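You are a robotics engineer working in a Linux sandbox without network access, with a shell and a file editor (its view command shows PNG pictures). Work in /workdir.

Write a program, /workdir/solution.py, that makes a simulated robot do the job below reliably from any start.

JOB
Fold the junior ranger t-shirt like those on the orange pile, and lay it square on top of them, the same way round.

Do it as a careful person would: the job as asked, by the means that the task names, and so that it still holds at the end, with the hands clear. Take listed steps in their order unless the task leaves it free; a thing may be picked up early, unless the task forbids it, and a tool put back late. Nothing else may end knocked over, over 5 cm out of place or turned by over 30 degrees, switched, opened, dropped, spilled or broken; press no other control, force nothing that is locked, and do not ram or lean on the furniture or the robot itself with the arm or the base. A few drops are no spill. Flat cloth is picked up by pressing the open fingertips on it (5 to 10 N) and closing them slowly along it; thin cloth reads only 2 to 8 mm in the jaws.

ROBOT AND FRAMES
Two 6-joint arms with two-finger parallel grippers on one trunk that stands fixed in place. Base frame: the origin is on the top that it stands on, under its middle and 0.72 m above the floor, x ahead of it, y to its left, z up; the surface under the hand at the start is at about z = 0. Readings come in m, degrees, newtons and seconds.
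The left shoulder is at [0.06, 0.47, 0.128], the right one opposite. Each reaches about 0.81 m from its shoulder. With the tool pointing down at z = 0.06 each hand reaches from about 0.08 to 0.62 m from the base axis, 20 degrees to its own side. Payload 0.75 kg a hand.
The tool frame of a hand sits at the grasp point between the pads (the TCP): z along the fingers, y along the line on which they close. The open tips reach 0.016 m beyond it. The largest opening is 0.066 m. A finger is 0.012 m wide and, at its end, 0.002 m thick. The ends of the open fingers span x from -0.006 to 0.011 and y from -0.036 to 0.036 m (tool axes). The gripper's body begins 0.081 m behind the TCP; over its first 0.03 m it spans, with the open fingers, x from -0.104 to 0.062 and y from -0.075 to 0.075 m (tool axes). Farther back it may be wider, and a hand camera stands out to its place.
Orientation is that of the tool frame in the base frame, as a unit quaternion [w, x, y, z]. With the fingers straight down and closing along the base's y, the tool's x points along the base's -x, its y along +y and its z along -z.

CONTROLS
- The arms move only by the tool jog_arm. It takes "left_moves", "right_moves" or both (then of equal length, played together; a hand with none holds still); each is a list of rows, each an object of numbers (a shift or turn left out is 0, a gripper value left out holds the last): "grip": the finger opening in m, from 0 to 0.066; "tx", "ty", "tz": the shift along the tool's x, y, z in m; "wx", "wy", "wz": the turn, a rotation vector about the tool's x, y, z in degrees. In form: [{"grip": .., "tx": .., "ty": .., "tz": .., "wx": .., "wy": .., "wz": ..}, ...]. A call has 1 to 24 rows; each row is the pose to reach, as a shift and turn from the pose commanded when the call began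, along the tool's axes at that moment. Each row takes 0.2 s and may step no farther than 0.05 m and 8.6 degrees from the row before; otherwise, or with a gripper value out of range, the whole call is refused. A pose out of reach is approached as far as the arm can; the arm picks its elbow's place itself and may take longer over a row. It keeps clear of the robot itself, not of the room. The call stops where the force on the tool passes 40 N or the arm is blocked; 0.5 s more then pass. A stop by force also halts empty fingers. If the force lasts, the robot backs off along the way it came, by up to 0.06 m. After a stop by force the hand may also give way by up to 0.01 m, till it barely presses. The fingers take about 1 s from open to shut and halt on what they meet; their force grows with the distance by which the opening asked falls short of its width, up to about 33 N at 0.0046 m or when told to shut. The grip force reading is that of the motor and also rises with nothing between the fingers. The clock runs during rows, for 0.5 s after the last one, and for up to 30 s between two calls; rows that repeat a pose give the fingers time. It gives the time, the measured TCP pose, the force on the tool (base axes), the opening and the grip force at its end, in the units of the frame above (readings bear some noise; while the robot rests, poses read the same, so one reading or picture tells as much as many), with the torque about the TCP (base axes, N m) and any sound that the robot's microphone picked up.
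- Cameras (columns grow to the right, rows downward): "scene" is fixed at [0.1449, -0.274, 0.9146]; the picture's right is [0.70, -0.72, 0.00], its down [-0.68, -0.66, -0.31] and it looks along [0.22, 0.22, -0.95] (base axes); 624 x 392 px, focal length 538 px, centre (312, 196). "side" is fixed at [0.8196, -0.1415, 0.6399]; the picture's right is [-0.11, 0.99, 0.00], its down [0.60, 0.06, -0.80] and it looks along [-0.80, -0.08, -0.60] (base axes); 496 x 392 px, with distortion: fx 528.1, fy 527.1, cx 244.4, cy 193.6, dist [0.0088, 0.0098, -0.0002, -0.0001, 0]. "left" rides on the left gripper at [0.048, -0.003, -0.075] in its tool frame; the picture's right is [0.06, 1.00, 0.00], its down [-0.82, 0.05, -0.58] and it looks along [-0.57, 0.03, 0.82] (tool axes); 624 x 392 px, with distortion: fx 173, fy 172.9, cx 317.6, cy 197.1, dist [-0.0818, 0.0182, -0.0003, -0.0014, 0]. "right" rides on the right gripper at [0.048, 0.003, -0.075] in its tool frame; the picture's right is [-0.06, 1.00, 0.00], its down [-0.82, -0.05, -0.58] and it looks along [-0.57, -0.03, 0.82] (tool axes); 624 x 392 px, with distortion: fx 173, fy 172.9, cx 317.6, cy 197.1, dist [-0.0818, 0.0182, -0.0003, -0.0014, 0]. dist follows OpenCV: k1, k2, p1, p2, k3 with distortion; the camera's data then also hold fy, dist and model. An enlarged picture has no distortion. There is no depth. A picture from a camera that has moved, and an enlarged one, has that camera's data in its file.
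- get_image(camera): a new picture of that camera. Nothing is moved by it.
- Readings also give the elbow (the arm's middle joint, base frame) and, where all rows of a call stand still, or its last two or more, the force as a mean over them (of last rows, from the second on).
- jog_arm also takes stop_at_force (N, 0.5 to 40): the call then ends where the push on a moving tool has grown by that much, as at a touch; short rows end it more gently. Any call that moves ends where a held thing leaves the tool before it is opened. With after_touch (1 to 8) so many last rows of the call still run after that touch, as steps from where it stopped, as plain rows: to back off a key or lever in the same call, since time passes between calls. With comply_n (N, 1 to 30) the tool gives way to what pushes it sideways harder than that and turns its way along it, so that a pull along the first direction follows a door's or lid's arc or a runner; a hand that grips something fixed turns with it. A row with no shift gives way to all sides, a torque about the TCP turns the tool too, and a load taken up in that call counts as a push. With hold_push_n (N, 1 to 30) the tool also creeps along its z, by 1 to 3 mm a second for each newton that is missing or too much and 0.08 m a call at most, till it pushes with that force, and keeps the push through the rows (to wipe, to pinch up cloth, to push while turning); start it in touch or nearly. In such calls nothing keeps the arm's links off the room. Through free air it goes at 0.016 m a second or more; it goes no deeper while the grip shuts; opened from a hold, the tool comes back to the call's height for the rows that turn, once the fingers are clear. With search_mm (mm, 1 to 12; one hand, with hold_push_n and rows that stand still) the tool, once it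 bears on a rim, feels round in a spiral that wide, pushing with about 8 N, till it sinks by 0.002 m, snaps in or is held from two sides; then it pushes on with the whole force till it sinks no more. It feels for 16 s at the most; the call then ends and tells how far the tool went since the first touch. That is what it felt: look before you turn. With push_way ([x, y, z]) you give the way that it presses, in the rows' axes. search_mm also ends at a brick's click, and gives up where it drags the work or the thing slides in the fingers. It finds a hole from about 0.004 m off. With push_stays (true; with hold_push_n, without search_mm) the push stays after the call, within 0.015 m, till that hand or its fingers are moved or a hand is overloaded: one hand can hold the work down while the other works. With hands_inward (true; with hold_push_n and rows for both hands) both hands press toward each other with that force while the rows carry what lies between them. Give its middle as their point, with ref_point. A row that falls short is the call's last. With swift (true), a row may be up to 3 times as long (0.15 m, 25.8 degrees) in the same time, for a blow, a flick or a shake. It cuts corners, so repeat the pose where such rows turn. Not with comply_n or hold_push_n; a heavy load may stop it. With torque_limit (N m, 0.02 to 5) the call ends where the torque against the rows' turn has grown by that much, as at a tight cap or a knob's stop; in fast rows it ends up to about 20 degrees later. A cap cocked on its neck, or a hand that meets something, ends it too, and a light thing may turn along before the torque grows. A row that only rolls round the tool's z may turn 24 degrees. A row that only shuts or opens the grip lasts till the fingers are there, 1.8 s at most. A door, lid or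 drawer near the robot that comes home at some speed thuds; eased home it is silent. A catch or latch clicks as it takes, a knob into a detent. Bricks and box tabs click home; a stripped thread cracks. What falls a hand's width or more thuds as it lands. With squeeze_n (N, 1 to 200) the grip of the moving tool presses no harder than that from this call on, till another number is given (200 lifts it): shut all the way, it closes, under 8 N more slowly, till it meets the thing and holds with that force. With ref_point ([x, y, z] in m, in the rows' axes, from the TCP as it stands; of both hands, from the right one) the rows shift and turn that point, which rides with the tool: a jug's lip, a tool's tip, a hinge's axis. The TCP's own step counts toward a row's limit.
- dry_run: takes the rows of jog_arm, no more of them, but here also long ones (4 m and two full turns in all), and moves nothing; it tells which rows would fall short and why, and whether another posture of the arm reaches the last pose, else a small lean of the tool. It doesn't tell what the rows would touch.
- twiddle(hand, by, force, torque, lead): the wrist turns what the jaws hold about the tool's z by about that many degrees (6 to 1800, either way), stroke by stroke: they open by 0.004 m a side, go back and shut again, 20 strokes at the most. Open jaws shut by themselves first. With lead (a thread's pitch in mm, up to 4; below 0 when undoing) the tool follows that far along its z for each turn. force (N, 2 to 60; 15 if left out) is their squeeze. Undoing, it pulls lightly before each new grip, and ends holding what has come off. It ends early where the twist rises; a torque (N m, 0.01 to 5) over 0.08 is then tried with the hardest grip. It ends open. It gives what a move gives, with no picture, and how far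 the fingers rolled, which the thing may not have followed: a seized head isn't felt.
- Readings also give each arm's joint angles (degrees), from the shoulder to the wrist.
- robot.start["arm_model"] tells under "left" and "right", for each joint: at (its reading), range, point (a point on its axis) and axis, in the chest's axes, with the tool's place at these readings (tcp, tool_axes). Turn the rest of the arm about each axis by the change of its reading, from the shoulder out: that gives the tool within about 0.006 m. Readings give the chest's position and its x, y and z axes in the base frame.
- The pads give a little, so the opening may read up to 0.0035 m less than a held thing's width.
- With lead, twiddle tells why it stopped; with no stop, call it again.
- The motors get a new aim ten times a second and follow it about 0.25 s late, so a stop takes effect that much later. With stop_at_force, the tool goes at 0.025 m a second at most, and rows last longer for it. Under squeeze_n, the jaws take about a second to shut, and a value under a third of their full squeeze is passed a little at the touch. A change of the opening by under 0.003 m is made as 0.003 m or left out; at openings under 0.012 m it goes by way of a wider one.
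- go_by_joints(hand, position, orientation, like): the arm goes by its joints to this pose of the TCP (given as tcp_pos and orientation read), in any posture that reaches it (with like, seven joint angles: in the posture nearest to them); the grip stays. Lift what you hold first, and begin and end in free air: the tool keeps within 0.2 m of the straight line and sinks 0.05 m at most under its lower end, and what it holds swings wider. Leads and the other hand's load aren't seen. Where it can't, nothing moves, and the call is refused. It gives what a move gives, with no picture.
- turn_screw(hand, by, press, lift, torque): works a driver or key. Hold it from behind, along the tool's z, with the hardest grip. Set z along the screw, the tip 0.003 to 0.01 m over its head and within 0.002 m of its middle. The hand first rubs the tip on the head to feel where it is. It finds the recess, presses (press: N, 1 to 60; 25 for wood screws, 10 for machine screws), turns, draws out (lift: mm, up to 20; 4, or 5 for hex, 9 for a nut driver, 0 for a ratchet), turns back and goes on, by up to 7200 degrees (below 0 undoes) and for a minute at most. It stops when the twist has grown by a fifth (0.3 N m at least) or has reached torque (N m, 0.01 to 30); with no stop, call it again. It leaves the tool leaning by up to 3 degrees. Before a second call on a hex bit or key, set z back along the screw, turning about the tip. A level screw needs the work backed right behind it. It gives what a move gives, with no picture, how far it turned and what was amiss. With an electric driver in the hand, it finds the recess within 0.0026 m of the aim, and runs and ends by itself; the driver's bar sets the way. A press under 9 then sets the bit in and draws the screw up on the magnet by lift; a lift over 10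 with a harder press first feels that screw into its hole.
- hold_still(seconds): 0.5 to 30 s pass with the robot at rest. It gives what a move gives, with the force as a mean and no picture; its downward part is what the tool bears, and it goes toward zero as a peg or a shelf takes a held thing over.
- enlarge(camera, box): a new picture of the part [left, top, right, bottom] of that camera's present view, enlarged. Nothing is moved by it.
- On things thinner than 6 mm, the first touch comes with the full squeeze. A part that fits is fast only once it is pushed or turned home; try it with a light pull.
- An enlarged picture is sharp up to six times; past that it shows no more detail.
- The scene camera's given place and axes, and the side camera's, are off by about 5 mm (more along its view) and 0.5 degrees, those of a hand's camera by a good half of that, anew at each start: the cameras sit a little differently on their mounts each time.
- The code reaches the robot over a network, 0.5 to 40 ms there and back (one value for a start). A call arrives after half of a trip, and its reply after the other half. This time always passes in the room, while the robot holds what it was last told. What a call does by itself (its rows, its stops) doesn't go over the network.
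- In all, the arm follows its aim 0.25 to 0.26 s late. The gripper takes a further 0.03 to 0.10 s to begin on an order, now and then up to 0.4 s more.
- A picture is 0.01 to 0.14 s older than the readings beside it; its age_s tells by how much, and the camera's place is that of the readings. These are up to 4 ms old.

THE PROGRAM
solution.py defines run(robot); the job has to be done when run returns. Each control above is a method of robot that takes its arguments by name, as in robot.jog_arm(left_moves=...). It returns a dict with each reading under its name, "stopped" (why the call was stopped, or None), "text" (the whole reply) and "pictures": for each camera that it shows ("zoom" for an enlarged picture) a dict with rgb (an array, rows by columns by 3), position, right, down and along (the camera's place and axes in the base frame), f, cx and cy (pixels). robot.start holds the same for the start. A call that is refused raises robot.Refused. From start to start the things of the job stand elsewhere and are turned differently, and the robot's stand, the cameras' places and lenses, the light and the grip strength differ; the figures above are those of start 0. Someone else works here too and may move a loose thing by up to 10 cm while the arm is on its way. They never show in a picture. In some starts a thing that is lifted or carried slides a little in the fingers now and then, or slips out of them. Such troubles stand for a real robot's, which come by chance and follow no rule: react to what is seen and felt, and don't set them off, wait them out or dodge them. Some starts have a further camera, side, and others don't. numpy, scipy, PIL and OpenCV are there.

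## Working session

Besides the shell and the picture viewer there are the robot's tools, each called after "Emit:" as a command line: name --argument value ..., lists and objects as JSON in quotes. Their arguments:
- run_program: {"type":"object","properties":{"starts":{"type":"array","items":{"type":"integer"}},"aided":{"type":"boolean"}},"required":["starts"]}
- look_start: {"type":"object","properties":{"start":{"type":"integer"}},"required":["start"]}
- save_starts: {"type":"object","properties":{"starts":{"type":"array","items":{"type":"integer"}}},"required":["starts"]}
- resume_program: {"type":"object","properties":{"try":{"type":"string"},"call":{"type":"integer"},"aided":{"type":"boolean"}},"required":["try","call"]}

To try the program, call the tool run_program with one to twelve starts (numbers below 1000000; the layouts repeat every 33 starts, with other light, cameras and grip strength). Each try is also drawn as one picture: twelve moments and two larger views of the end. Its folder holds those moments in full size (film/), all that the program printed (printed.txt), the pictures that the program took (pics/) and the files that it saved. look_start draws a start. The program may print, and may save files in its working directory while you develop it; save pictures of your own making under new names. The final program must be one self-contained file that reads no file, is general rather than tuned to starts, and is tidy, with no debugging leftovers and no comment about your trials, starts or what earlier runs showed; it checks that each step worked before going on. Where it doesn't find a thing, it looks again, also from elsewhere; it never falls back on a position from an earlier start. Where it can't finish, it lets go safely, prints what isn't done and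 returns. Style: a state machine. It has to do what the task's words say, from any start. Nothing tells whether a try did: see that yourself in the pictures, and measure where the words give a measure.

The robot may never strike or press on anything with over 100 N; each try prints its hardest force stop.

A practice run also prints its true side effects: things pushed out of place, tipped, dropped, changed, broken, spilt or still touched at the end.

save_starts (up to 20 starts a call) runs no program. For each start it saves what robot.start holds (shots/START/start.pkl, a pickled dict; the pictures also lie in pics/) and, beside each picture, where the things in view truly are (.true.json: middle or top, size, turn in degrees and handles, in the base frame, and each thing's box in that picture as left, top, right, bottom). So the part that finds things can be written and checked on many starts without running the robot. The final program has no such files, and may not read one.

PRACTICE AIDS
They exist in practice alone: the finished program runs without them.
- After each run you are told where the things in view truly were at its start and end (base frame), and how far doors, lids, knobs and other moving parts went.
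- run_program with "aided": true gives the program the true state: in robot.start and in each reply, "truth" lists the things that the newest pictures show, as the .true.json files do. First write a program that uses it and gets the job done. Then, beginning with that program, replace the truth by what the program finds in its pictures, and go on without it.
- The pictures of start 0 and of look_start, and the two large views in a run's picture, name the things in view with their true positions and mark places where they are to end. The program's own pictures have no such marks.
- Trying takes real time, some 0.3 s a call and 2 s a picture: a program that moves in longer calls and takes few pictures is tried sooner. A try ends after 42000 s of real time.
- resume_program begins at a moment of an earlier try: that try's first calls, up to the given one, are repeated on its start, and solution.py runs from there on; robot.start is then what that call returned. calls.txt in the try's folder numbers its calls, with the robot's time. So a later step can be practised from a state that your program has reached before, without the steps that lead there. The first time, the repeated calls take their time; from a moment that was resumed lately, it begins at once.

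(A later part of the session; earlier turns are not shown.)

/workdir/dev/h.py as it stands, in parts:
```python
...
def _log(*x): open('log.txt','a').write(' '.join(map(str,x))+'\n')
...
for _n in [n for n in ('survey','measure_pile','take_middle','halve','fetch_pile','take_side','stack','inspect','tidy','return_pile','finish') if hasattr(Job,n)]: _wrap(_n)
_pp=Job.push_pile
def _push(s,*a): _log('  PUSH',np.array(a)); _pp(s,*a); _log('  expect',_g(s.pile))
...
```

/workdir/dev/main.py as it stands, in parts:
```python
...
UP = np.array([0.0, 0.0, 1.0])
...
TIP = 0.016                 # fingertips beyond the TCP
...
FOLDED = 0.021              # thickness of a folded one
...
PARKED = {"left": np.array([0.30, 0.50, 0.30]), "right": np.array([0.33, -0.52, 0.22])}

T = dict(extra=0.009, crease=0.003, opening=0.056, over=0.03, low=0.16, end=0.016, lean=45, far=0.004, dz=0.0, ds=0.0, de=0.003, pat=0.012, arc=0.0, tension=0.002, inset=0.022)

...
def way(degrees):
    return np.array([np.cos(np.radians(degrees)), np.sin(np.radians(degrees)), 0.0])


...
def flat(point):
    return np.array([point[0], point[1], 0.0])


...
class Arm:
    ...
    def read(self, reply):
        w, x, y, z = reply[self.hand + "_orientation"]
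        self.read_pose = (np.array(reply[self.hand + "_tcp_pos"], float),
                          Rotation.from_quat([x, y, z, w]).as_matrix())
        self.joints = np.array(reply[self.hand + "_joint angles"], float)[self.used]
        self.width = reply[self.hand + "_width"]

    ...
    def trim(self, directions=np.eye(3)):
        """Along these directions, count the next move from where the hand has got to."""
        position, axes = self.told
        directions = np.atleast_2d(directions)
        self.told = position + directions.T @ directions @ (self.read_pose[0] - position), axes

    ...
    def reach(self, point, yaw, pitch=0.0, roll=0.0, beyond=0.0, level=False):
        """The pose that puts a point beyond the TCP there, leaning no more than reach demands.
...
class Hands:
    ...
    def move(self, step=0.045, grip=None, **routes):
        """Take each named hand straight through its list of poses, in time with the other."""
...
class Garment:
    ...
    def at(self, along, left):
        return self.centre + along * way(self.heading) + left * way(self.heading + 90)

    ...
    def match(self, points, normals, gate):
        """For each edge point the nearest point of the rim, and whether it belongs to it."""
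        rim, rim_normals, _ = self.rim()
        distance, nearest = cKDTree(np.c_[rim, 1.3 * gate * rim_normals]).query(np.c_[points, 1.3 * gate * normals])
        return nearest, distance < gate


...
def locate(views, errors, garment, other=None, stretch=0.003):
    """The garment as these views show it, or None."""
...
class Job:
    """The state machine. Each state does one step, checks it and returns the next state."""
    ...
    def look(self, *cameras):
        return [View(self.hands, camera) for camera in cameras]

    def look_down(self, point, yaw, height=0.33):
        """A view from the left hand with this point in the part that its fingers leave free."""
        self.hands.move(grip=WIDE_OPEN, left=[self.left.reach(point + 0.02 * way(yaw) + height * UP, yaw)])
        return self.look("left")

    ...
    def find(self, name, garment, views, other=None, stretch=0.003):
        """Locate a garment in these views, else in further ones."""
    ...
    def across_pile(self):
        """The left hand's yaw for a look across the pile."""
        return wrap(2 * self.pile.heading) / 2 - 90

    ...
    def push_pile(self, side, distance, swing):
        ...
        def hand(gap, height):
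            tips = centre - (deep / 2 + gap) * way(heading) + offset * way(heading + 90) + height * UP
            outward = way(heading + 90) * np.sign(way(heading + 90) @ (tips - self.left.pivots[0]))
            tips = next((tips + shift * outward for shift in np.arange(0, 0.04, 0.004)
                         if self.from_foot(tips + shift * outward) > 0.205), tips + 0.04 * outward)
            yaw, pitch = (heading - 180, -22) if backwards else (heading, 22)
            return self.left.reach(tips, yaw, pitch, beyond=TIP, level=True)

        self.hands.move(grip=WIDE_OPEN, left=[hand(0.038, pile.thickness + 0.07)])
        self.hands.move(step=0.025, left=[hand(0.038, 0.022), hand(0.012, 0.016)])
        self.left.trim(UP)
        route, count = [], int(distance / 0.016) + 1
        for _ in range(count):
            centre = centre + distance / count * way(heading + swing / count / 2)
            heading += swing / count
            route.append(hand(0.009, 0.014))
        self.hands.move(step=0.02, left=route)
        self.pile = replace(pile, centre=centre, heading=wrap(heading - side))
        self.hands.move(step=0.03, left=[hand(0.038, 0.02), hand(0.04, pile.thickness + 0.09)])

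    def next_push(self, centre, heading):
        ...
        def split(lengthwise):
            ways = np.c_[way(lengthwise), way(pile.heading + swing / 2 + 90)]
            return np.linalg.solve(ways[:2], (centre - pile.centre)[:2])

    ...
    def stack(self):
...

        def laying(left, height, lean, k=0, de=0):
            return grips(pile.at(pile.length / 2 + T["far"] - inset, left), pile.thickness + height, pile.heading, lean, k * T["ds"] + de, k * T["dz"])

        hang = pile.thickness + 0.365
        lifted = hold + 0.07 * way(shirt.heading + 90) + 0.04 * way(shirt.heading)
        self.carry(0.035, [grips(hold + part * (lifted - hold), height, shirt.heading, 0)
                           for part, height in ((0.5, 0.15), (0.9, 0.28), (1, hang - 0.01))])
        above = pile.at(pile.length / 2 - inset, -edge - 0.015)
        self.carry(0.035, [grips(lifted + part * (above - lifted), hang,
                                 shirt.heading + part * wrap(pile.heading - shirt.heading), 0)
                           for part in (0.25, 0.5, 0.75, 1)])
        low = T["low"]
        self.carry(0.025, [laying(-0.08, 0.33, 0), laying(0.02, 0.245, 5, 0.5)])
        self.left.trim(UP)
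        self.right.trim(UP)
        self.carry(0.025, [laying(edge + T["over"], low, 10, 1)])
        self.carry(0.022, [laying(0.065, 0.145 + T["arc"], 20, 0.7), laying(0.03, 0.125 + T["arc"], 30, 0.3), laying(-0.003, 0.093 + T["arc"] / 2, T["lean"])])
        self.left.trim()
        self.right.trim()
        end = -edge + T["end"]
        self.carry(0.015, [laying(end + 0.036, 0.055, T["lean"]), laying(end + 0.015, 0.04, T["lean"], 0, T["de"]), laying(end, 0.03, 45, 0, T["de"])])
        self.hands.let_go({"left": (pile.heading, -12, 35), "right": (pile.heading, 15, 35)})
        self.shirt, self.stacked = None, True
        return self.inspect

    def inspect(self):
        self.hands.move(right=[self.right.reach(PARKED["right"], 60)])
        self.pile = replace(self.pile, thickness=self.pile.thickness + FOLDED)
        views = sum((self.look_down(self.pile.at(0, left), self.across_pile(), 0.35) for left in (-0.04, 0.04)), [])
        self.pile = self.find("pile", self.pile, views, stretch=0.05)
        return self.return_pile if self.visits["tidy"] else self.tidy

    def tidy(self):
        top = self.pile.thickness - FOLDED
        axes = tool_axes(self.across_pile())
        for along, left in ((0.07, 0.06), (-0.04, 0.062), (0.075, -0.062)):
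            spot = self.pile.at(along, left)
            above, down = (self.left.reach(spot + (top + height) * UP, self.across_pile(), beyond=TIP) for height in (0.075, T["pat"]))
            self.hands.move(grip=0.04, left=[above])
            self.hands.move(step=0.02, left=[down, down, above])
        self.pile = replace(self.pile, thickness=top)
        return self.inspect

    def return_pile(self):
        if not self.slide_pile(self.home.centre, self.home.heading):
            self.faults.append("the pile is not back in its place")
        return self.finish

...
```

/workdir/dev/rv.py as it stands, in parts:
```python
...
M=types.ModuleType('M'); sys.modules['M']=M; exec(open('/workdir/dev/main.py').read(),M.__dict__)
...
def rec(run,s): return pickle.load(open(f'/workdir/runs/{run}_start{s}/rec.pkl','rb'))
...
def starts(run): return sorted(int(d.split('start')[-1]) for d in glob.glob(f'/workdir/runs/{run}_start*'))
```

View /tmp/a.png

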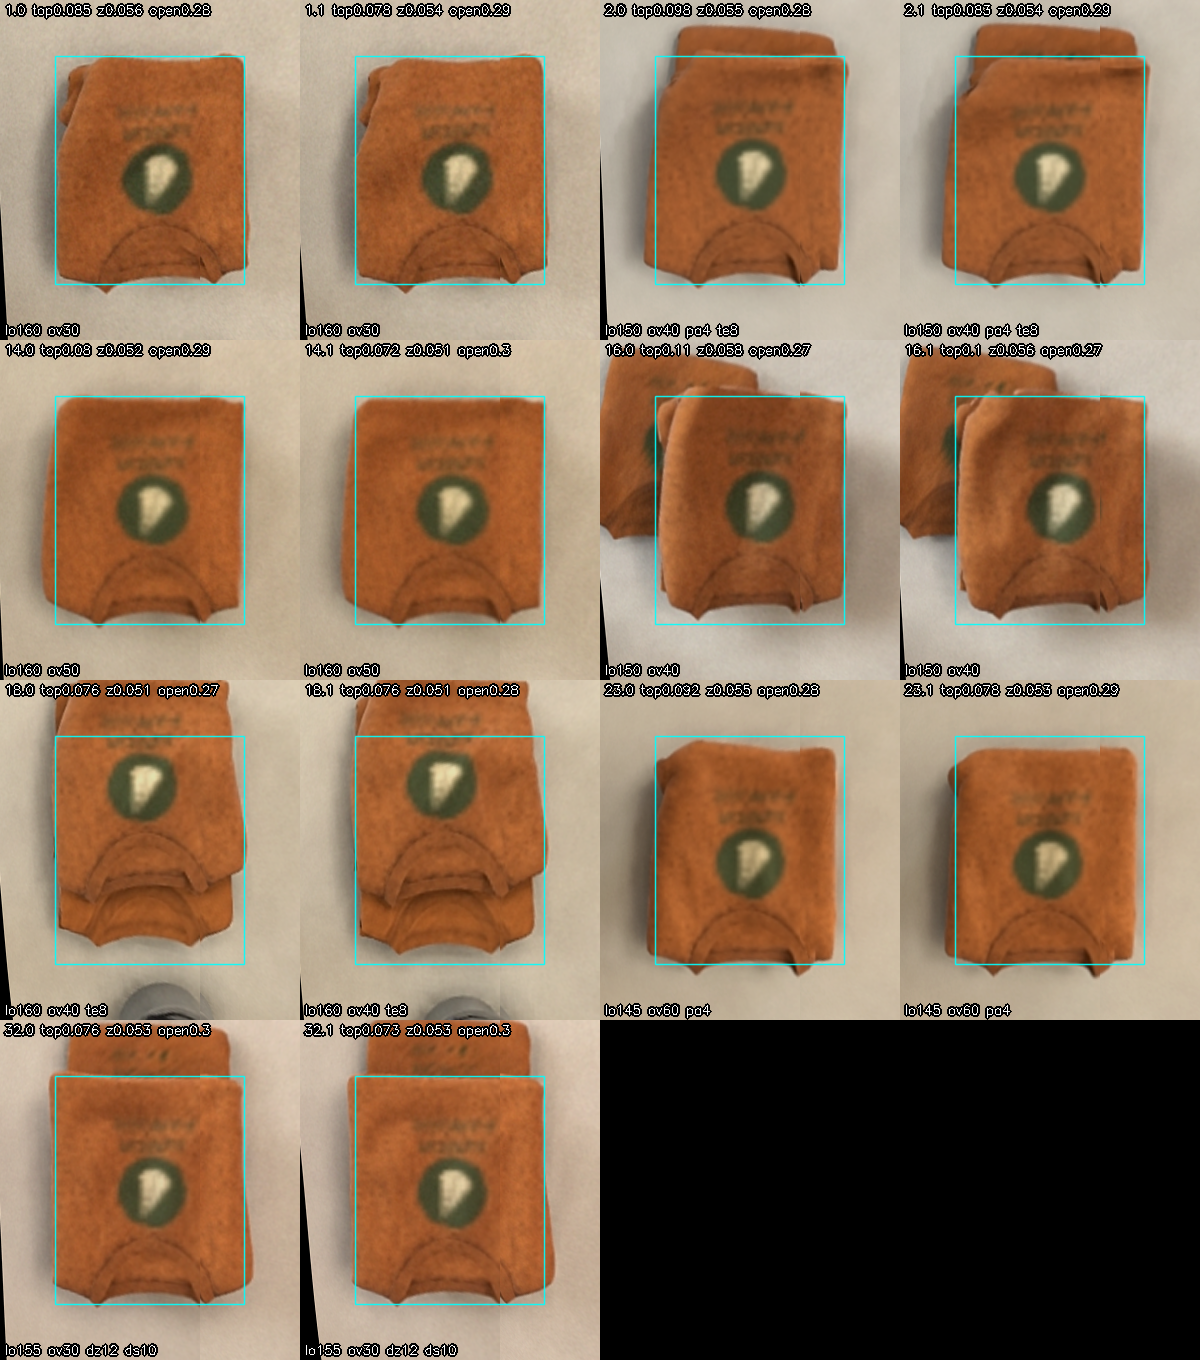

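```bash
cd /workdir/dev && sed -n '/STATE take_side/,/STATE inspect/p' ../runs/012_start14/log.txt | cut -c1-200 && cat > t9.py <<'E'
from rv import *
import re
for run in sys.argv[1:]:
  for s in starts(run):
    try: R=rec(run,s)
    except Exception: continue
    after=[d for d in R['views'] if d['state']=='inspect']
    if not after: continue
    T=after[1]['truth'] or after[0]['truth']
    if not T: continue
    sh=[t for t in T if 'size' not in t]; P=sorted([t for t in T if 'size' in t],key=lambda t:-t['centre'][2])
    if not sh or not P: continue
    h=P[0]['yaw']-90; B=np.c_[M.way(h),M.way(h+90),M.UP]; c=M.flat(P[0]['centre'])+0.042*M.UP; f=lambda p:np.round((np.array(p)-c)@B*1000).astype(int)
    L=[l for l in open(f'/workdir/runs/{run}_start{s}/log.txt') if re.match(r'\[.*\] stack',l)]
    pts=[[f(np.array(x.split(),float)) for x in re.findall(r'\| [lr] \[([^\]]*)\]',l)] for l in L]
    k=int(np.argmax([p[0][1] for p in pts]))
    print(' '.join(f'{run}/{s} turn L{pts[k][0]} R{pts[k][1]} mid L{pts[k+1][0][1:]} R{pts[k+1][1][1:]} end L{pts[k+2][0]} R{pts[k+2][1]} -> top{sh[0]["top_z"]} c{f(sh[0]["centre"])} n{f(sh[0]["neck"])[:2]} FL{f(sh[0]["corners"][0])[:2]} NL{f(sh[0]["corners"][1])[:2]} NR{f(sh[0]["corners"][2])[:2]} FR{f(sh[0]["corners"][3])[:2]}'.split()))
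E
python3 t9.py 010 012
```

```text
STATE take_side
[ 726 119] take_side  | l [0.296 0.499 0.298] e[-4 -1 -2] F[-5 -2 -7] w65.9 d-5 | r [ 0.33  -0.519  0.216] e[ 0  1 -4] F[ 1 -1  1] w65.9 d0
[ 729 121] take_side  | l [0.285 0.106 0.328] e[ 0  1 -2] F[ -6  11 -10] w65.9 d-5
  LOC [22, 23] c[0.281 0.125] h15.5 L0.219 W0.176 t0.042 sup0.95 sh0.85 0.1s [([0.278, 0.126], 106.0), ([0.275, 0.119], 102.0)]
  LOC [22] c[ 0.273 -0.142] h86.9 L0.230 W0.334 t0.010 sup0.61 sh0.80 0.1s [([0.27, -0.129], None)]
[ 734 126] take_side  | l [ 0.371 -0.009  0.126] e[ 0  5 -4] F[-10  14  -3] w65.9 d-5 | r [ 0.353 -0.26   0.126] e[-4 -3 -4] F[-7 -4 -1] w65.9 d0
  LOC [24, 25, 26] c[ 0.269 -0.143] h86.7 L0.229 W0.325 t0.010 sup0.73 sh0.57 0.1s [([0.27, -0.129], None)]
[ 744 128] take_side  | l [ 0.372 -0.045  0.034] e[3 4 2] F[ 0 -2  4] w56.2 d-5 | r [ 0.358 -0.222  0.032] e[-1  0  1] F[1 0 5] w56.2 d0
[ 788 130] take_side  | l [ 0.373 -0.049  0.019] e F[-7 13 11] w56.2 d-5 | r [ 0.36  -0.217  0.021] e F[-2 -3 14] w56.2 d0
[ 822 131] take_side  | l [ 0.374 -0.05   0.019] e F[-5 10 11] w56.2 d-5 | r [ 0.36  -0.217  0.021] e F[-2 -4 12] w56.2 d0
[ 894 133] take_side  | l [ 0.372 -0.055  0.02 ] e F[-2  4 11] w7.2 d-6 | r [ 0.359 -0.214  0.02 ] e F[-2 -1 12] w6.5 d2
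[ 925 134] take_side  | l [ 0.368 -0.048  0.039] e[ -1   3 -25] F[-4  7 -4] w7.2 d-6 | r [ 0.352 -0.219  0.047] e[ -7   1 -17] F[ 0  1 -6] w6.5 d2
STATE stack
[ 991 137] stack  | l [ 0.303 -0.013  0.4  ] e[ 2 -3 -3] F[  3 -10   5] w6.8 d-6 | r [ 0.296 -0.177  0.412] e[ 0 -4  7] F[ -7  -8 -12] w6.5 d2
[1066 140] stack  | l [0.39  0.057 0.421] e[0 3 9] F[-12   9 -14] w6.5 d-6 | r [ 0.234 -0.003  0.422] e[-2 -5  9] F[-2 -6 -4] w6.1 d2
[1114 142] stack  | l [0.365 0.17  0.305] e[ 3  1 10] F[ 7 -8  5] w6.5 d-6 | r [0.204 0.116 0.297] e[-3 -5  4] F[ -3 -18  -9] w6.1 d2
[1158 144] stack  | l [0.331 0.281 0.208] e[-1  0 -2] F[ 9 -7  3] w6.1 d-6 | r [0.172 0.227 0.204] e[-4 -6 -3] F[ -3 -20  -4] w6.1 d2
[1215 147] stack  | l [0.369 0.147 0.143] e[-1  4  1] F[-11  13  -5] w6.1 d-6 | r [0.21  0.096 0.13 ] e[ -5  -2 -11] F[ 4 14 -1] w6.1 d2
[1265 149] stack  | l [0.388 0.081 0.08 ] e[1 1 1] F[-6  8  1] w6.1 d-6 | r [0.231 0.031 0.083] e[-2 -1  5] F[ 4 11 -3] w6.1 d2
[1293 151] stack  | l [0.387 0.082 0.078] e F[-13  17  -3] w30.2 d-6 | r [0.231 0.031 0.083] e F[-1 -2  0] w30.2 d2
[1320 152] stack  | l [0.393 0.072 0.171] e[  0  -2 -17] F[ 1 -2 -5] w30.2 d-6 | r [0.234 0.008 0.193] e[ 2 -4 13] F[ -3 -11  -2] w30.2 d2
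STATE inspect
010/5 turn L[ 83 106 170] R[-76 93 152] mid L[-12 120] R[-25 92] end L[ 82 -88 38] R[-74 -90 41] -> top0.087 c[ 5 -13 13] n[-108 -13] FL[83 78] NL[-92 85] NR[-103 -99] FR[ 94 -106]
010/6 turn L[ 75 129 160] R[-78 112 158] mid L[ -4 109] R[-20 96] end L[ 80 -82 38] R[-77 -84 39] -> top0.08 c[ -2 -11 12] n[-114 -22] FL[86 85] NL[-109 86] NR[ -94 -110] FR[ 88 -109]
010/7 turn L[ 82 96 182] R[-75 80 173] mid L[ -7 117] R[-23 95] end L[ 86 -86 40] R[-73 -90 40] -> top0.096 c[ 3 -11 13] n[-112 -9] FL[89 68] NL[-100 90] NR[-105 -106] FR[106 -97]
010/12 turn L[ 65 93 245] R[-91 87 238] mid L[-10 181] R[-18 157] end L[ 54 -73 101] R[-100 -71 101] -> top0.075 c[ -1 -22 5] n[-88 -47] FL[107 122] NL[-91 114] NR[-111 -100] FR[ 66 -141]
010/21 turn L[ 76 102 162] R[-82 90 156] mid L[-16 112] R[-27 95] end L[ 79 -90 38] R[-83 -93 40] -> top0.09 c[ 2 -15 14] n[-109 -14] FL[91 53] NL[-107 77] NR[ -97 -109] FR[ 100 -101]
010/24 turn L[ 81 116 182] R[-66 105 168] mid L[-18 118] R[-26 94] end L[ 83 -90 39] R[-70 -95 38] -> top0.087 c[ 11 -14 13] n[-102 -19] FL[92 82] NL[-91 82] NR[ -97 -103] FR[ 102 -107]
010/28 turn L[ 72 92 152] R[-83 79 143] mid L[ -9 116] R[-18 95] end L[ 74 -83 40] R[-81 -90 38] -> top0.095 c[ -2 -18 16] n[-114 -14] FL[84 61] NL[-130 40] NR[ -99 -110] FR[ 89 -104]
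010/29 turn L[ 80 112 149] R[-76 99 143] mid L[ -8 115] R[-18 94] end L[ 82 -82 39] R[-71 -89 40] -> top0.095 c[ -5 -16 14] n[-119 -24] FL[67 62] NL[-114 80] NR[-104 -110] FR[ 96 -109]
010/30 turn L[ 83 121 152] R[-69 109 140] mid L[-13 116] R[-23 95] end L[ 80 -87 39] R[-75 -89 38] -> top0.095 c[ 15 -13 15] n[-96 -2] FL[118 54] NL[-94 70] NR[-95 -98] FR[ 92 -106]
010/31 turn L[ 75 101 155] R[-87 90 168] mid L[-15 113] R[-25 93] end L[ 72 -90 39] R[-88 -90 39] -> top0.085 c[ -7 -13 15] n[-109 -24] FL[47 84] NL[-123 70] NR[ -96 -107] FR[ 97 -99]
012/1 turn L[ 94 113 164] R[-66 104 163] mid L[-5 99] R[-12 87] end L[ 95 -74 38] R[-68 -79 41] -> top0.085 c[ 5 1 14] n[-113 -9] FL[95 68] NL[-111 91] NR[-99 -96] FR[105 -82]
012/2 turn L[ 97 119 152] R[-68 112 152] mid L[-10 103] R[-16 88] end L[ 91 -75 37] R[-73 -77 40] -> top0.098 c[ 9 8 13] n[-108 0] FL[108 59] NL[-97 110] NR[-100 -84] FR[104 -83]
012/14 turn L[ 94 134 166] R[-74 126 162] mid L[ -5 101] R[-10 88] end L[ 93 -74 38] R[-71 -78 41] -> top0.08 c[ 7 5 10] n[-107 -3] FL[103 90] NL[-94 107] NR[-98 -88] FR[ 99 -91]
012/16 turn L[ 78 130 159] R[-68 113 152] mid L[ -1 107] R[-16 89] end L[ 90 -69 37] R[-65 -82 39] -> top0.11 c[11 2 16] n[-102 -1] FL[101 87] NL[-100 79] NR[-96 -91] FR[100 -84]
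012/18 turn L[142 136 164] R[-14 122 166] mid L[ 7 100] R[-7 87] end L[152 -63 39] R[-10 -75 39] -> top0.076 c[74 -1 9] n[-38 0] FL[178 62] NL[-38 89] NR[-21 -98] FR[174 -76]
012/23 turn L[ 90 146 157] R[-76 139 149] mid L[ 0 106] R[-6 88] end L[ 86 -66 36] R[-81 -68 41] -> top0.092 c[ 4 7 13] n[-110 -1] FL[94 93] NL[-102 101] NR[-106 -84] FR[102 -76]
012/32 turn L[ 92 122 171] R[-66 104 156] mid L[ -4 101] R[-12 87] end L[ 90 -71 39] R[-71 -74 40] -> top0.076 c[16 1 11] n[-101 -3] FL[121 93] NL[-88 97] NR[ -86 -102] FR[104 -89]
```

```bash
cd /workdir/dev && cat t7.py; for s in 1 14 32 23 2; do echo $s $(ls ../runs/012_start$s/pics | grep -c side.png); done; ls ../runs/012_start14/ ../runs/012_start14/film; sed -n '/STATE tidy/,/STATE return/p' ../runs/012_start23/log.txt | cut -c1-200
```

```text
from rv import *
from util import loadpic, project
run=sys.argv[1]; idx=[int(i) for i in sys.argv[2].split(',')]; ims=[]; n=int(sys.argv[3])
for s in list(map(int,sys.argv[4:])) or starts(run):
    fs=sorted(glob.glob(f'/workdir/runs/{run}_start{s}/pics/*_side.png'))
    for i in idx:
        try: p=loadpic(fs[i])
        except IndexError: continue
        c=project(p,[0.265,0.115,0.075]); d=np.linalg.norm(p['position']-[0.265,0.115,0.07]); k=d/p['f']*1000
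        A=np.array([[k,0,150-k*c[0]],[0,k,110-k*c[1]]]); im=cv2.warpAffine(p['rgb'],A,(300,230),flags=cv2.INTER_CUBIC)
        im=np.clip(im*(230/np.percentile(im,97)),0,255).astype(np.uint8); text(im,f'{s}:{i}',14); ims.append(im)
sheet(ims,n,'/tmp/a.png')
1 15
14 15
32 15
23 15
2 15
../runs/012_start14/:
calls.txt
film
film.png
log.txt
pics
printed.txt
rec.pkl
solution.py

../runs/012_start14/film:
00_0s.png
01_13s.png
02_32s.png
03_49s.png
04_61s.png
05_80s.png
06_92s.png
07_112s.png
08_126s.png
09_140s.png
10_168s.png
11_186s.png
STATE tidy
[1344 140] tidy  | l [0.31  0.19  0.135] e[1 1 2] F[ 0 -1  4] w40.0 d-5
[1376 143] tidy  | l [0.308 0.193 0.124] e[-1  3 -9] F[ 0 -2 -6] w40.0 d-5
[1379 144] tidy  | l [0.203 0.16  0.13 ] e[ 0  0 -3] F[  4 -10   1] w40.0 d-5
[1403 146] tidy  | l [0.203 0.163 0.125] e[ 0  2 -8] F[ 1 -2 -6] w40.0 d-5
[1405 148] tidy  | l [0.349 0.078 0.131] e[ 0  4 -2] F[-8 11 -3] w40.0 d-5
[1434 150] tidy  | l [0.35  0.077 0.116] e[  1   3 -17] F[ 2 -1 -6] w40.0 d-5
STATE inspect
[1435 151] inspect  | r [ 0.332 -0.519  0.237] e[ 2  1 17] F[-3  0 -2] w30.2 d4
[1436 153] inspect  | l [0.275 0.054 0.346] e[-1 -1 -4] F[-4 11 -9] w65.9 d-5
[1438 154] inspect  | l [0.256 0.124 0.343] e[ 3 -7 -7] F[  8 -14  10] w65.9 d-5
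  LOC [26, 27] c[0.256 0.118] h16.7 L0.225 W0.184 t0.063 sup0.77 sh0.82 0.1s [([0.268, 0.113], 107.0), ([0.265, 0.11], 103.0)]
STATE return_pile
```

View /workdir/runs/012_start14/film.png

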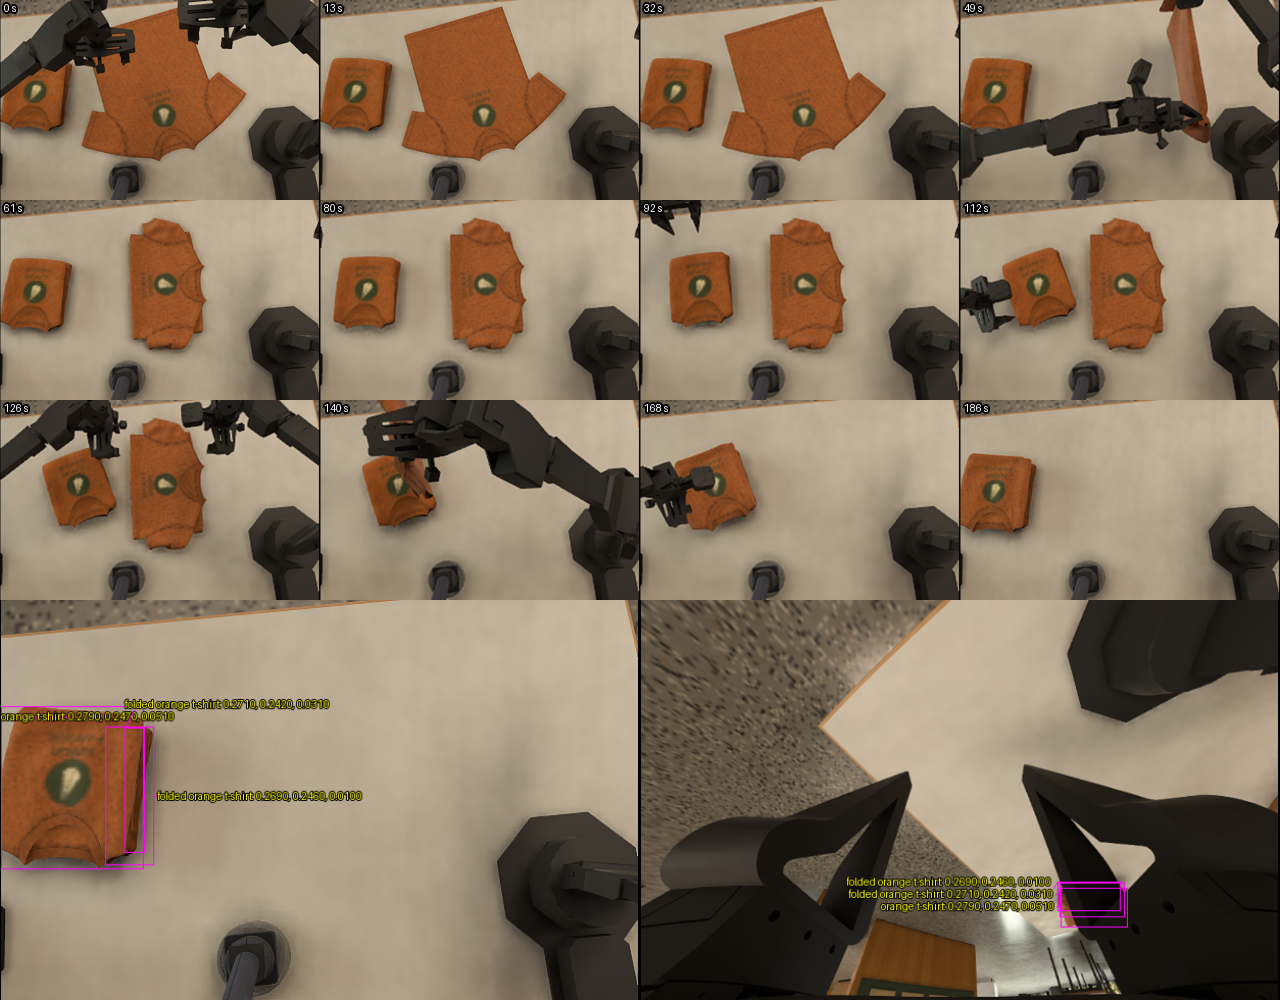

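```bash
cd /workdir/dev && sed -i 's/\*1000$/*1500/; s/150-k/225-k/; s/110-k/130-k/; s/(300,230)/(450,260)/' t7.py && python3 t7.py 012 8,14 2 1 14 32 23 2
```

```text
(no output)
```

View /tmp/a.png

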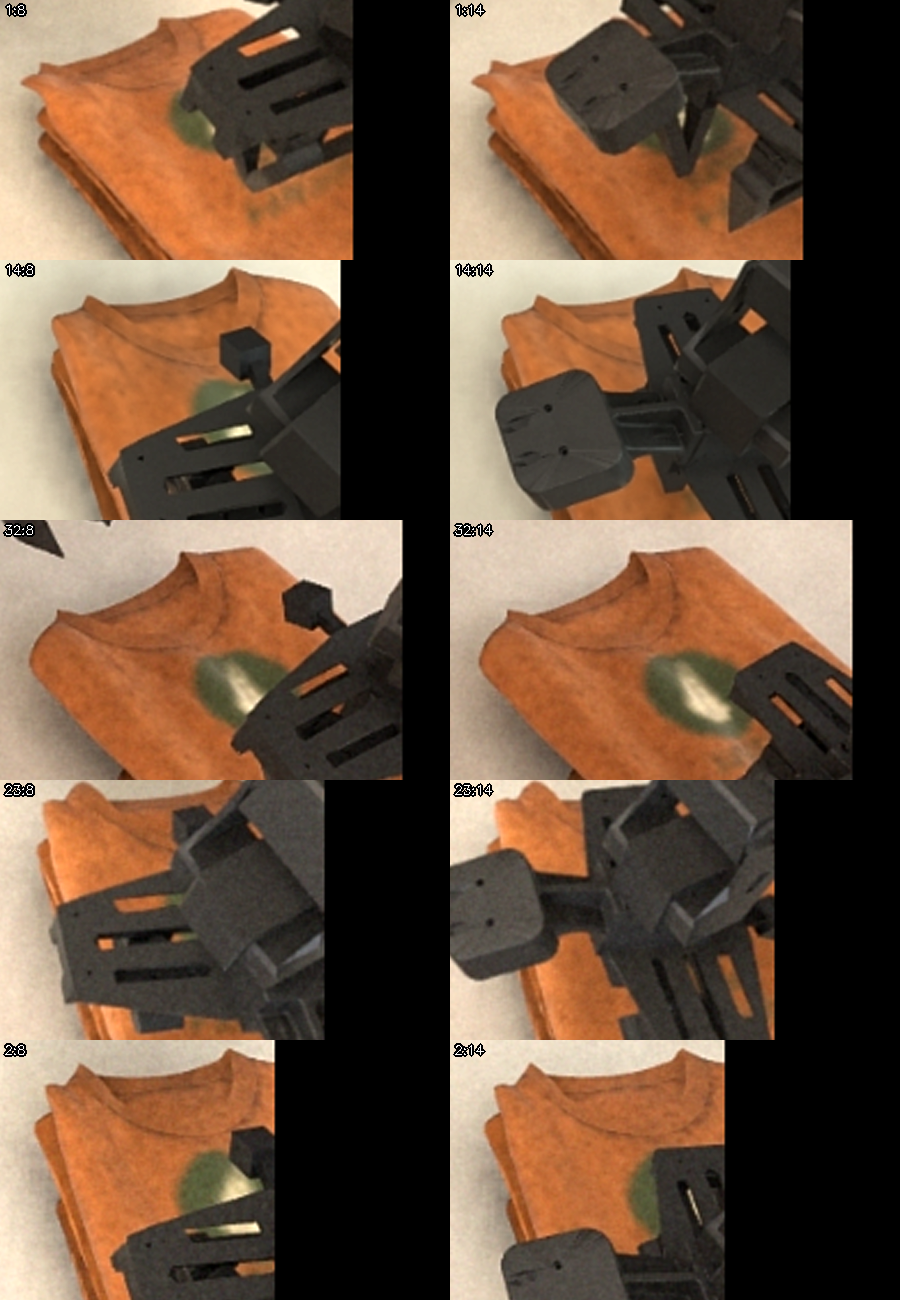

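```bash
cd /workdir/dev && cat ids.py | cut -c1-250 && cat mk.sh && cat fake.py && grep -h LOC ../runs/012_*/log.txt ../runs/010_*/log.txt | grep -o 't0.0[0-9]* sup[0-9.]*' | sort | awk '{k=$1; v=substr($2,4); if(!(k in m)||v<m[k])m[k]=v; n[k]++} END{for(k in m)print k,m[k],n[k]}'
```

```text
IDS={0: [0.3501, 0.0391, 0.2045, 0.428, -0.3989, 0.248], 1: [0.3525, 0.0232, 0.2077, 0.304, -0.3475, 0.2853], 2: [0.288, 0.0071, 0.2045, 0.3759, -0.3594, 0.2831], 3: [0.35, 0.0441, 0.2046, 0.3118, -0.2789, 0.3012], 4: [0.3486, 0.0506, 0.2044, 0.3264,
def which(robot):
    v=np.r_[robot.start["left_tcp_pos"],robot.start["right_tcp_pos"]]
    return min(IDS,key=lambda s:np.linalg.norm(v-IDS[s]))
PILE={0: (0.32, 0.262, 23.0), 1: (0.283, 0.332, 22.0), 2: (0.348, 0.357, -11.0), 3: (0.28, 0.242, -12.0), 4: (0.335, 0.336, 10.0), 5: (0.327, 0.264, 27.0), 6: (0.347, 0.326, -10.0), 7: (0.349, 0.336, -4.0), 8: (0.36, 0.339, -11.0), 9: (0.361, 0.287, 
#!/bin/bash
cd /workdir; cat "$@" > solution.py; python3 -m py_compile solution.py && date
import sys,os; sys.path.insert(0,'/workdir/dev')
from util import load, project
import numpy as np, cv2
from scipy.spatial.transform import Rotation as Rot
class Fake:
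    class Refused(Exception): pass
    def __init__(s,n,G):
        s.G=G; s.start=load(n); s.a={h:G['Arm'](s.start,h) for h in ('left','right')}; s.st=dict(s.start); s.t=0; s.trace=[]
        s.mount={}
        for h,a in s.a.items():
            p=s.start['pictures'][h]; s.mount[h]=(a.told[1].T@(np.array(p['position'])-a.told[0]),{k:a.told[1].T@np.array(p[k]) for k in('right','down','along')})
        Ga,cut,way=G['Garment'],G['cut_pattern'],G['way']; px,py,pa=G['PILE'][n%33]
        s.pile=Ga(cut(0.222,0.172),0.042,np.array([px,py,0]),pa); s.flat=Ga(cut(),0.004,np.array([0.4905,-0.053,0])-0.224*way(12),12); s.shirt=s.flat; s.shut=0
    def jog_arm(s,hold_push_n=None,**kw):
        n=0; G=s.G
        for h,a in s.a.items():
            rows=kw.get(h+'_moves')
            if not rows: continue
            p0,R0=a.told; pp,RR=p0,R0; n=len(rows); assert n<=24
            for r in rows:
                p=p0+R0@[r['tx'],r['ty'],r['tz']]; R=R0@Rot.from_rotvec([r['wx'],r['wy'],r['wz']],degrees=True).as_matrix()
                assert np.linalg.norm(p-pp)<=0.05 and np.degrees(Rot.from_matrix(RR.T@R).magnitude())<=8.6,(p,pp)
                pp,RR=p,R; q0=a.joints; a.joints=a.inverse(p,R,a.joints); x,Q,_=a.forward(a.joints); miss=np.linalg.norm(x-p)+0.1*Rot.from_matrix(Q.T@R).magnitude()
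                s.trace.append((s.t,h,p,R,a.joints.copy(),miss,np.abs(a.joints-q0).max(),G['_S']['state']))
                if 'grip' in r: a.width=max(r['grip'],0.007)
            if hold_push_n and a.width>0.01: p=p+R[:,2]*np.clip(p[2]-(0.058 if G['_S']['state']=='measure_pile' else 0.019),0,0.002*n)
            a.told=p,R; q=np.zeros(7); q[a.used]=a.joints; x=Rot.from_matrix(R).as_quat()
            s.st.update({h+'_tcp_pos':p,h+'_orientation':[x[3],*x[:3]],h+'_joint angles':q,h+'_width':a.width})
        st=G['_S']['state']
        if st=='halve': s.shirt=G['Garment'](G['cut_pattern'](0.23),0.01,G['CREASE_SPOT']-0.115*G['way'](88),88)
        if st=='stack' and s.shirt is not None: s.shirt=None; s.pile=G['replace'](s.pile,thickness=0.063)
        s.t+=0.2*n+0.5; s.st.update(clock=s.t,stopped=None); return dict(s.st)
    def get_image(s,camera):
        if camera=='side': return {}
        G=s.G; job=G['_S']['job']
        if G['_S']['state'] in('fetch_pile','return_pile') and job.pile is not None and job.home is not None: s.pile=G['replace'](s.pile,centre=job.pile.centre,heading=job.pile.heading)
        p=dict(s.start['pictures'][camera])
        if camera in s.a:
            x,R=s.a[camera].told; p['position']=x+R@s.mount[camera][0]
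            for k,v in s.mount[camera][1].items(): p[k]=R@v
        im=np.full((392,624,3),(170,165,155),np.uint8)
        v=G['View'].__new__(G['View']); v.lens=np.array([[p['f'],0,p['cx']-.5],[0,p.get('fy',p['f']),p['cy']-.5],[0,0,1]]); v.distortion=np.asarray(p.get('dist',np.zeros(5)),float)
        if camera not in s.__dict__: s.__dict__[camera]=v.rays_of(np.stack(np.meshgrid(np.arange(624),np.arange(392)),-1).reshape(-1,2))
        A=np.stack([p['right'],p['down'],p['along']],1)
        for g in (s.shirt,s.pile):
            if g is None: continue
            m=np.zeros((1400,1600),np.uint8); cv2.fillPoly(m,[np.round((g.corners()+[0.4,0.8])[:,::-1]*1000).astype(np.int32)],1)
            for z in {min(0.005,g.thickness/2),g.thickness/2,max(g.thickness-0.006,g.thickness/2)}:
                P=(G['land']((np.array(p['position']),A),s.__dict__[camera],z)+[0.4,0.8])*1000
                im[cv2.remap(m,P[:,::-1].reshape(392,624,2).astype(np.float32),None,cv2.INTER_NEAREST)>0]=(160,80,35)
        if camera in s.a: im[250:]=20
        p['rgb']=im; return {'pictures':{camera:p}}
def one(n):
    G={'__name__':'sol'}; import types; m=types.ModuleType('sol'); sys.modules['sol']=m; G=m.__dict__; exec(open('/workdir/solution.py').read(),G)
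    os.makedirs(f'/tmp/fake/{n}',exist_ok=True); os.chdir(f'/tmp/fake/{n}')
    open('log.txt','w'); f=Fake(n,G); G['run'](f); L=open('log.txt').read()
    o=f'{n} t {f.t:.0f} last {G["_S"]["state"]} pushes {L.count("PUSH")} jump {max(t[6] for t in f.trace):.0f}'; seen=set()
    for t in f.trace:
        c=np.array([[x,y,z] for x in (-0.104,0.062) for y in (-0.075,0.075) for z in (-0.081,-0.111)])@t[3].T+t[2]
        if (t[5]>0.003 or t[6]>25 or c[:,2].min()<0.02) and (t[0],t[1]) not in seen: seen.add((t[0],t[1])); o+=f'\n    {t[7]} {t[0]:.1f} {t[1]} {t[2].round(3)} {t[4].round()} miss {t[5]:.3f} jump {t[6]:.0f} low {c[:,2].min():.3f}'
    return o
if __name__=='__main__':
    from multiprocessing import Pool
    cv2.setNumThreads(1)
    with Pool(4) as P: print('\n'.join(P.map(one,list(map(int,sys.argv[1:])),1)))
t0.021 0.87 12
t0.004 0.73 72
t0.042 0.55 179
t0.063 0.44 85
t0.084 0.85 12
t0.010 0.56 58
```

```bash
cd /workdir/dev && cp main.py main_012.py && python3 - <<'E'
s=open('main.py').read()
def rep(a,b,n=1):
    global s
    assert s.count(a)==n,(a,s.count(a))
    s=s.replace(a,b)
rep('''T = dict(extra=0.009, crease=0.003, opening=0.056, over=0.03, low=0.16, end=0.016, lean=45, far=0.004, dz=0.0, ds=0.0, de=0.003, pat=0.012, arc=0.0, tension=0.002, inset=0.022)''',
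'''T = dict(extra=0.009, crease=0.003, opening=0.056, over=0.032, low=0.157, end=0.016, lean=45, far=0.002, dz=0.012, ds=0.012, de=0.003, pat=0.004, arc=0.0, tension=0.002, inset=0.022, skim=0.004,
         pats=((0.075, 0.062), (0.015, 0.064), (-0.05, 0.064), (0.075, -0.062)))''')
rep('''        self.hands.move(step=0.025, left=[hand(0.038, 0.022), hand(0.012, 0.016)])
        self.left.trim(UP)
        route, count = [], int(distance / 0.016) + 1
        for _ in range(count):
            centre = centre + distance / count * way(heading + swing / count / 2)
            heading += swing / count
            route.append(hand(0.009, 0.014))
        self.hands.move(step=0.02, left=route)
''','''        self.hands.move(step=0.025, left=[hand(0.038, 0.014), hand(0.028, T["skim"] + 0.002)])
        self.left.trim(UP)
        self.hands.move(left=[hand(0.02, T["skim"])])
        route, count = [], int(distance / 0.016) + 1
        for _ in range(count):
            centre = centre + distance / count * way(heading + swing / count / 2)
            heading += swing / count
            route.append(hand(0.009, T["skim"]))
        for first in range(0, count, 3):    # the tips stay well below the gap between two shirts
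            self.left.trim(UP)
            self.hands.move(step=0.02, left=route[first:first + 3])
''')
rep('''        self.hands.move(step=0.03, left=[hand(0.038, 0.02), hand(0.04, pile.thickness + 0.09)])
''','''        self.hands.move(step=0.03, left=[hand(0.038, 0.014), hand(0.04, pile.thickness + 0.09)])
''')
i=s.index('    def inspect(self):'); 
s=s[:i]+'''    def inspect(self):
        self.hands.move(right=[self.right.reach(PARKED["right"], 60)])
        self.pile = replace(self.pile, thickness=self.pile.thickness + FOLDED)
        views = sum((self.look_down(self.pile.at(0, left), self.across_pile(), 0.35) for left in (-0.04, 0.04)), [])
        self.pile = self.find("pile", self.pile, views, stretch=0.05)
        return self.return_pile if self.visits["tidy"] else self.tidy

    def tidy(self):
        self.pile = self.before
        top = self.pile.thickness
        for along, left in T["pats"]:
            spot = self.pile.at(along, left)
            above, down = (self.left.reach(spot + (top + height) * UP, self.across_pile(), beyond=TIP) for height in (0.075, T["pat"]))
            self.hands.move(grip=0.04, left=[above])
            self.hands.move(step=0.02, left=[down, down, above])
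        return self.inspect

'''+s[s.index('    def return_pile(self):'):]
rep('''        self.shirt, self.stacked = None, True
''','''        self.shirt, self.stacked, self.before = None, True, pile
''')
rep('''        above = pile.at(pile.length / 2 - inset, -edge - 0.015)
''','''        locate(self.look("left", "right", "scene")[:1], self.errors, self.pile)
        above = pile.at(pile.length / 2 - inset, -edge - 0.015)
''')
open('main.py','w').write(s)
h=open('h.py').read()
h=h.replace("_pp=Job.push_pile","""_ret=Job.return_pile
def _profile(s):
    if not s.visits['profile']:
        s.visits['profile']=1; _S['state']='profile'; p=s.pile
        try:
            for along,left,yaw,pitch in ((0.06,0.2,-90,25),(0.21,0.02,-180,20)):
                y=p.heading+yaw; P=p.at(along,left)
                s.hands.move(left=[s.left.reach(P+0.16*UP,y,pitch)]); s.hands.move(left=[s.left.reach(P+0.05*UP,y,pitch)]); s.look('left'); s.hands.move(left=[s.left.reach(P+0.18*UP,y,pitch)])
        except Trouble as e: _log('profile',e)
    return _ret(s)
_profile.__name__='return_pile'; Job.return_pile=_profile
_pp=Job.push_pile""")
open('h.py','w').write(h)
E
cat > v.py <<'E'
SNAP=(); STOP=()
P6=((0.08,0.066),(0.02,0.068),(-0.05,0.068),(0.085,0.0),(0.075,-0.062),(-0.05,-0.062),(0.08,0.05))
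VAR={1:{},10:{},12:dict(over=0.04),16:dict(over=0.04,low=0.162),17:dict(ds=0.02),2:dict(dz=0.02),
     9:dict(pats=P6),14:dict(ds=0.02,dz=0.005,pats=P6),23:dict(over=0.025,low=0.162,ds=0.02),
     32:dict(over=0.04,dz=0.008,ds=0.008,pats=P6,pat=-0.002),18:dict(arc=-0.012,pats=P6),26:dict(arc=0.012,pat=-0.002)}
E
./mk.sh dev/main.py dev/ids.py dev/v.py dev/h.py && python3 fake.py 1 10 12 16 17 2 9 14 23 32 18 26
```

```text
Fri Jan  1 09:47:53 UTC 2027
1 t 185 last finish pushes 5 jump 28
    survey 0.0 left [0.348 0.06  0.215] [ 55.  31.  48.  -0. 100.  48.] miss 0.000 jump 28 low 0.294
    measure_pile 9.0 left [0.411 0.078 0.162] [  48.   36.   48.    1.   95. -109.] miss 0.000 jump 27 low 0.241
10 t 183 last finish pushes 5 jump 27
    measure_pile 9.0 left [0.411 0.078 0.162] [  48.   36.   48.    1.   95. -109.] miss 0.000 jump 27 low 0.241
12 t 198 last finish pushes 6 jump 27
    measure_pile 9.0 left [0.411 0.078 0.163] [  48.   36.   48.    1.   95. -109.] miss 0.000 jump 27 low 0.241
16 t 197 last finish pushes 6 jump 27
    measure_pile 9.0 left [0.411 0.078 0.162] [  48.   36.   48.    1.   95. -109.] miss 0.000 jump 27 low 0.241
17 t 184 last finish pushes 5 jump 27
    measure_pile 9.0 left [0.411 0.078 0.162] [  48.   36.   48.    1.   95. -109.] miss 0.000 jump 27 low 0.241
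2 t 198 last finish pushes 6 jump 28
    measure_pile 9.0 left [0.411 0.078 0.162] [  48.   36.   48.    1.   95. -109.] miss 0.000 jump 28 low 0.241
    fetch_pile 81.2 left [0.302 0.104 0.331] [ 57.  22.  39.  -2. 116. -22.] miss 0.000 jump 25 low 0.406
9 t 206 last finish pushes 6 jump 28
    measure_pile 9.0 left [0.411 0.078 0.163] [  48.   37.   48.    1.   95. -109.] miss 0.000 jump 28 low 0.241
14 t 160 last finish pushes 2 jump 27
    measure_pile 9.0 left [0.411 0.078 0.162] [  48.   36.   48.    1.   95. -109.] miss 0.000 jump 27 low 0.241
    fetch_pile 67.3 left [0.277 0.094 0.331] [ 60.  21.  41.  -0. 116. -18.] miss 0.000 jump 25 low 0.408
23 t 184 last finish pushes 5 jump 27
    measure_pile 9.0 left [0.411 0.078 0.162] [  48.   36.   48.    1.   95. -109.] miss 0.000 jump 27 low 0.241
    fetch_pile 68.2 left [0.3   0.103 0.331] [ 58.  22.  39.  -2. 116. -21.] miss 0.000 jump 25 low 0.406
32 t 193 last finish pushes 5 jump 32
    survey 0.0 left [0.348 0.058 0.212] [ 55.  31.  47.  -0. 101.  48.] miss 0.000 jump 32 low 0.292
    measure_pile 9.0 left [0.411 0.078 0.162] [  48.   37.   48.    1.   95. -109.] miss 0.000 jump 28 low 0.241
18 t 208 last finish pushes 6 jump 27
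    measure_pile 9.0 left [0.411 0.078 0.163] [  48.   36.   48.    1.   95. -109.] miss 0.000 jump 27 low 0.241
    fetch_pile 80.9 left [0.313 0.104 0.331] [ 57.  22.  39.  -3. 115. -23.] miss 0.000 jump 25 low 0.403
26 t 194 last finish pushes 6 jump 27
    measure_pile 9.0 left [0.411 0.078 0.163] [  48.   36.   48.    1.   95. -109.] miss 0.000 jump 27 low 0.241
```

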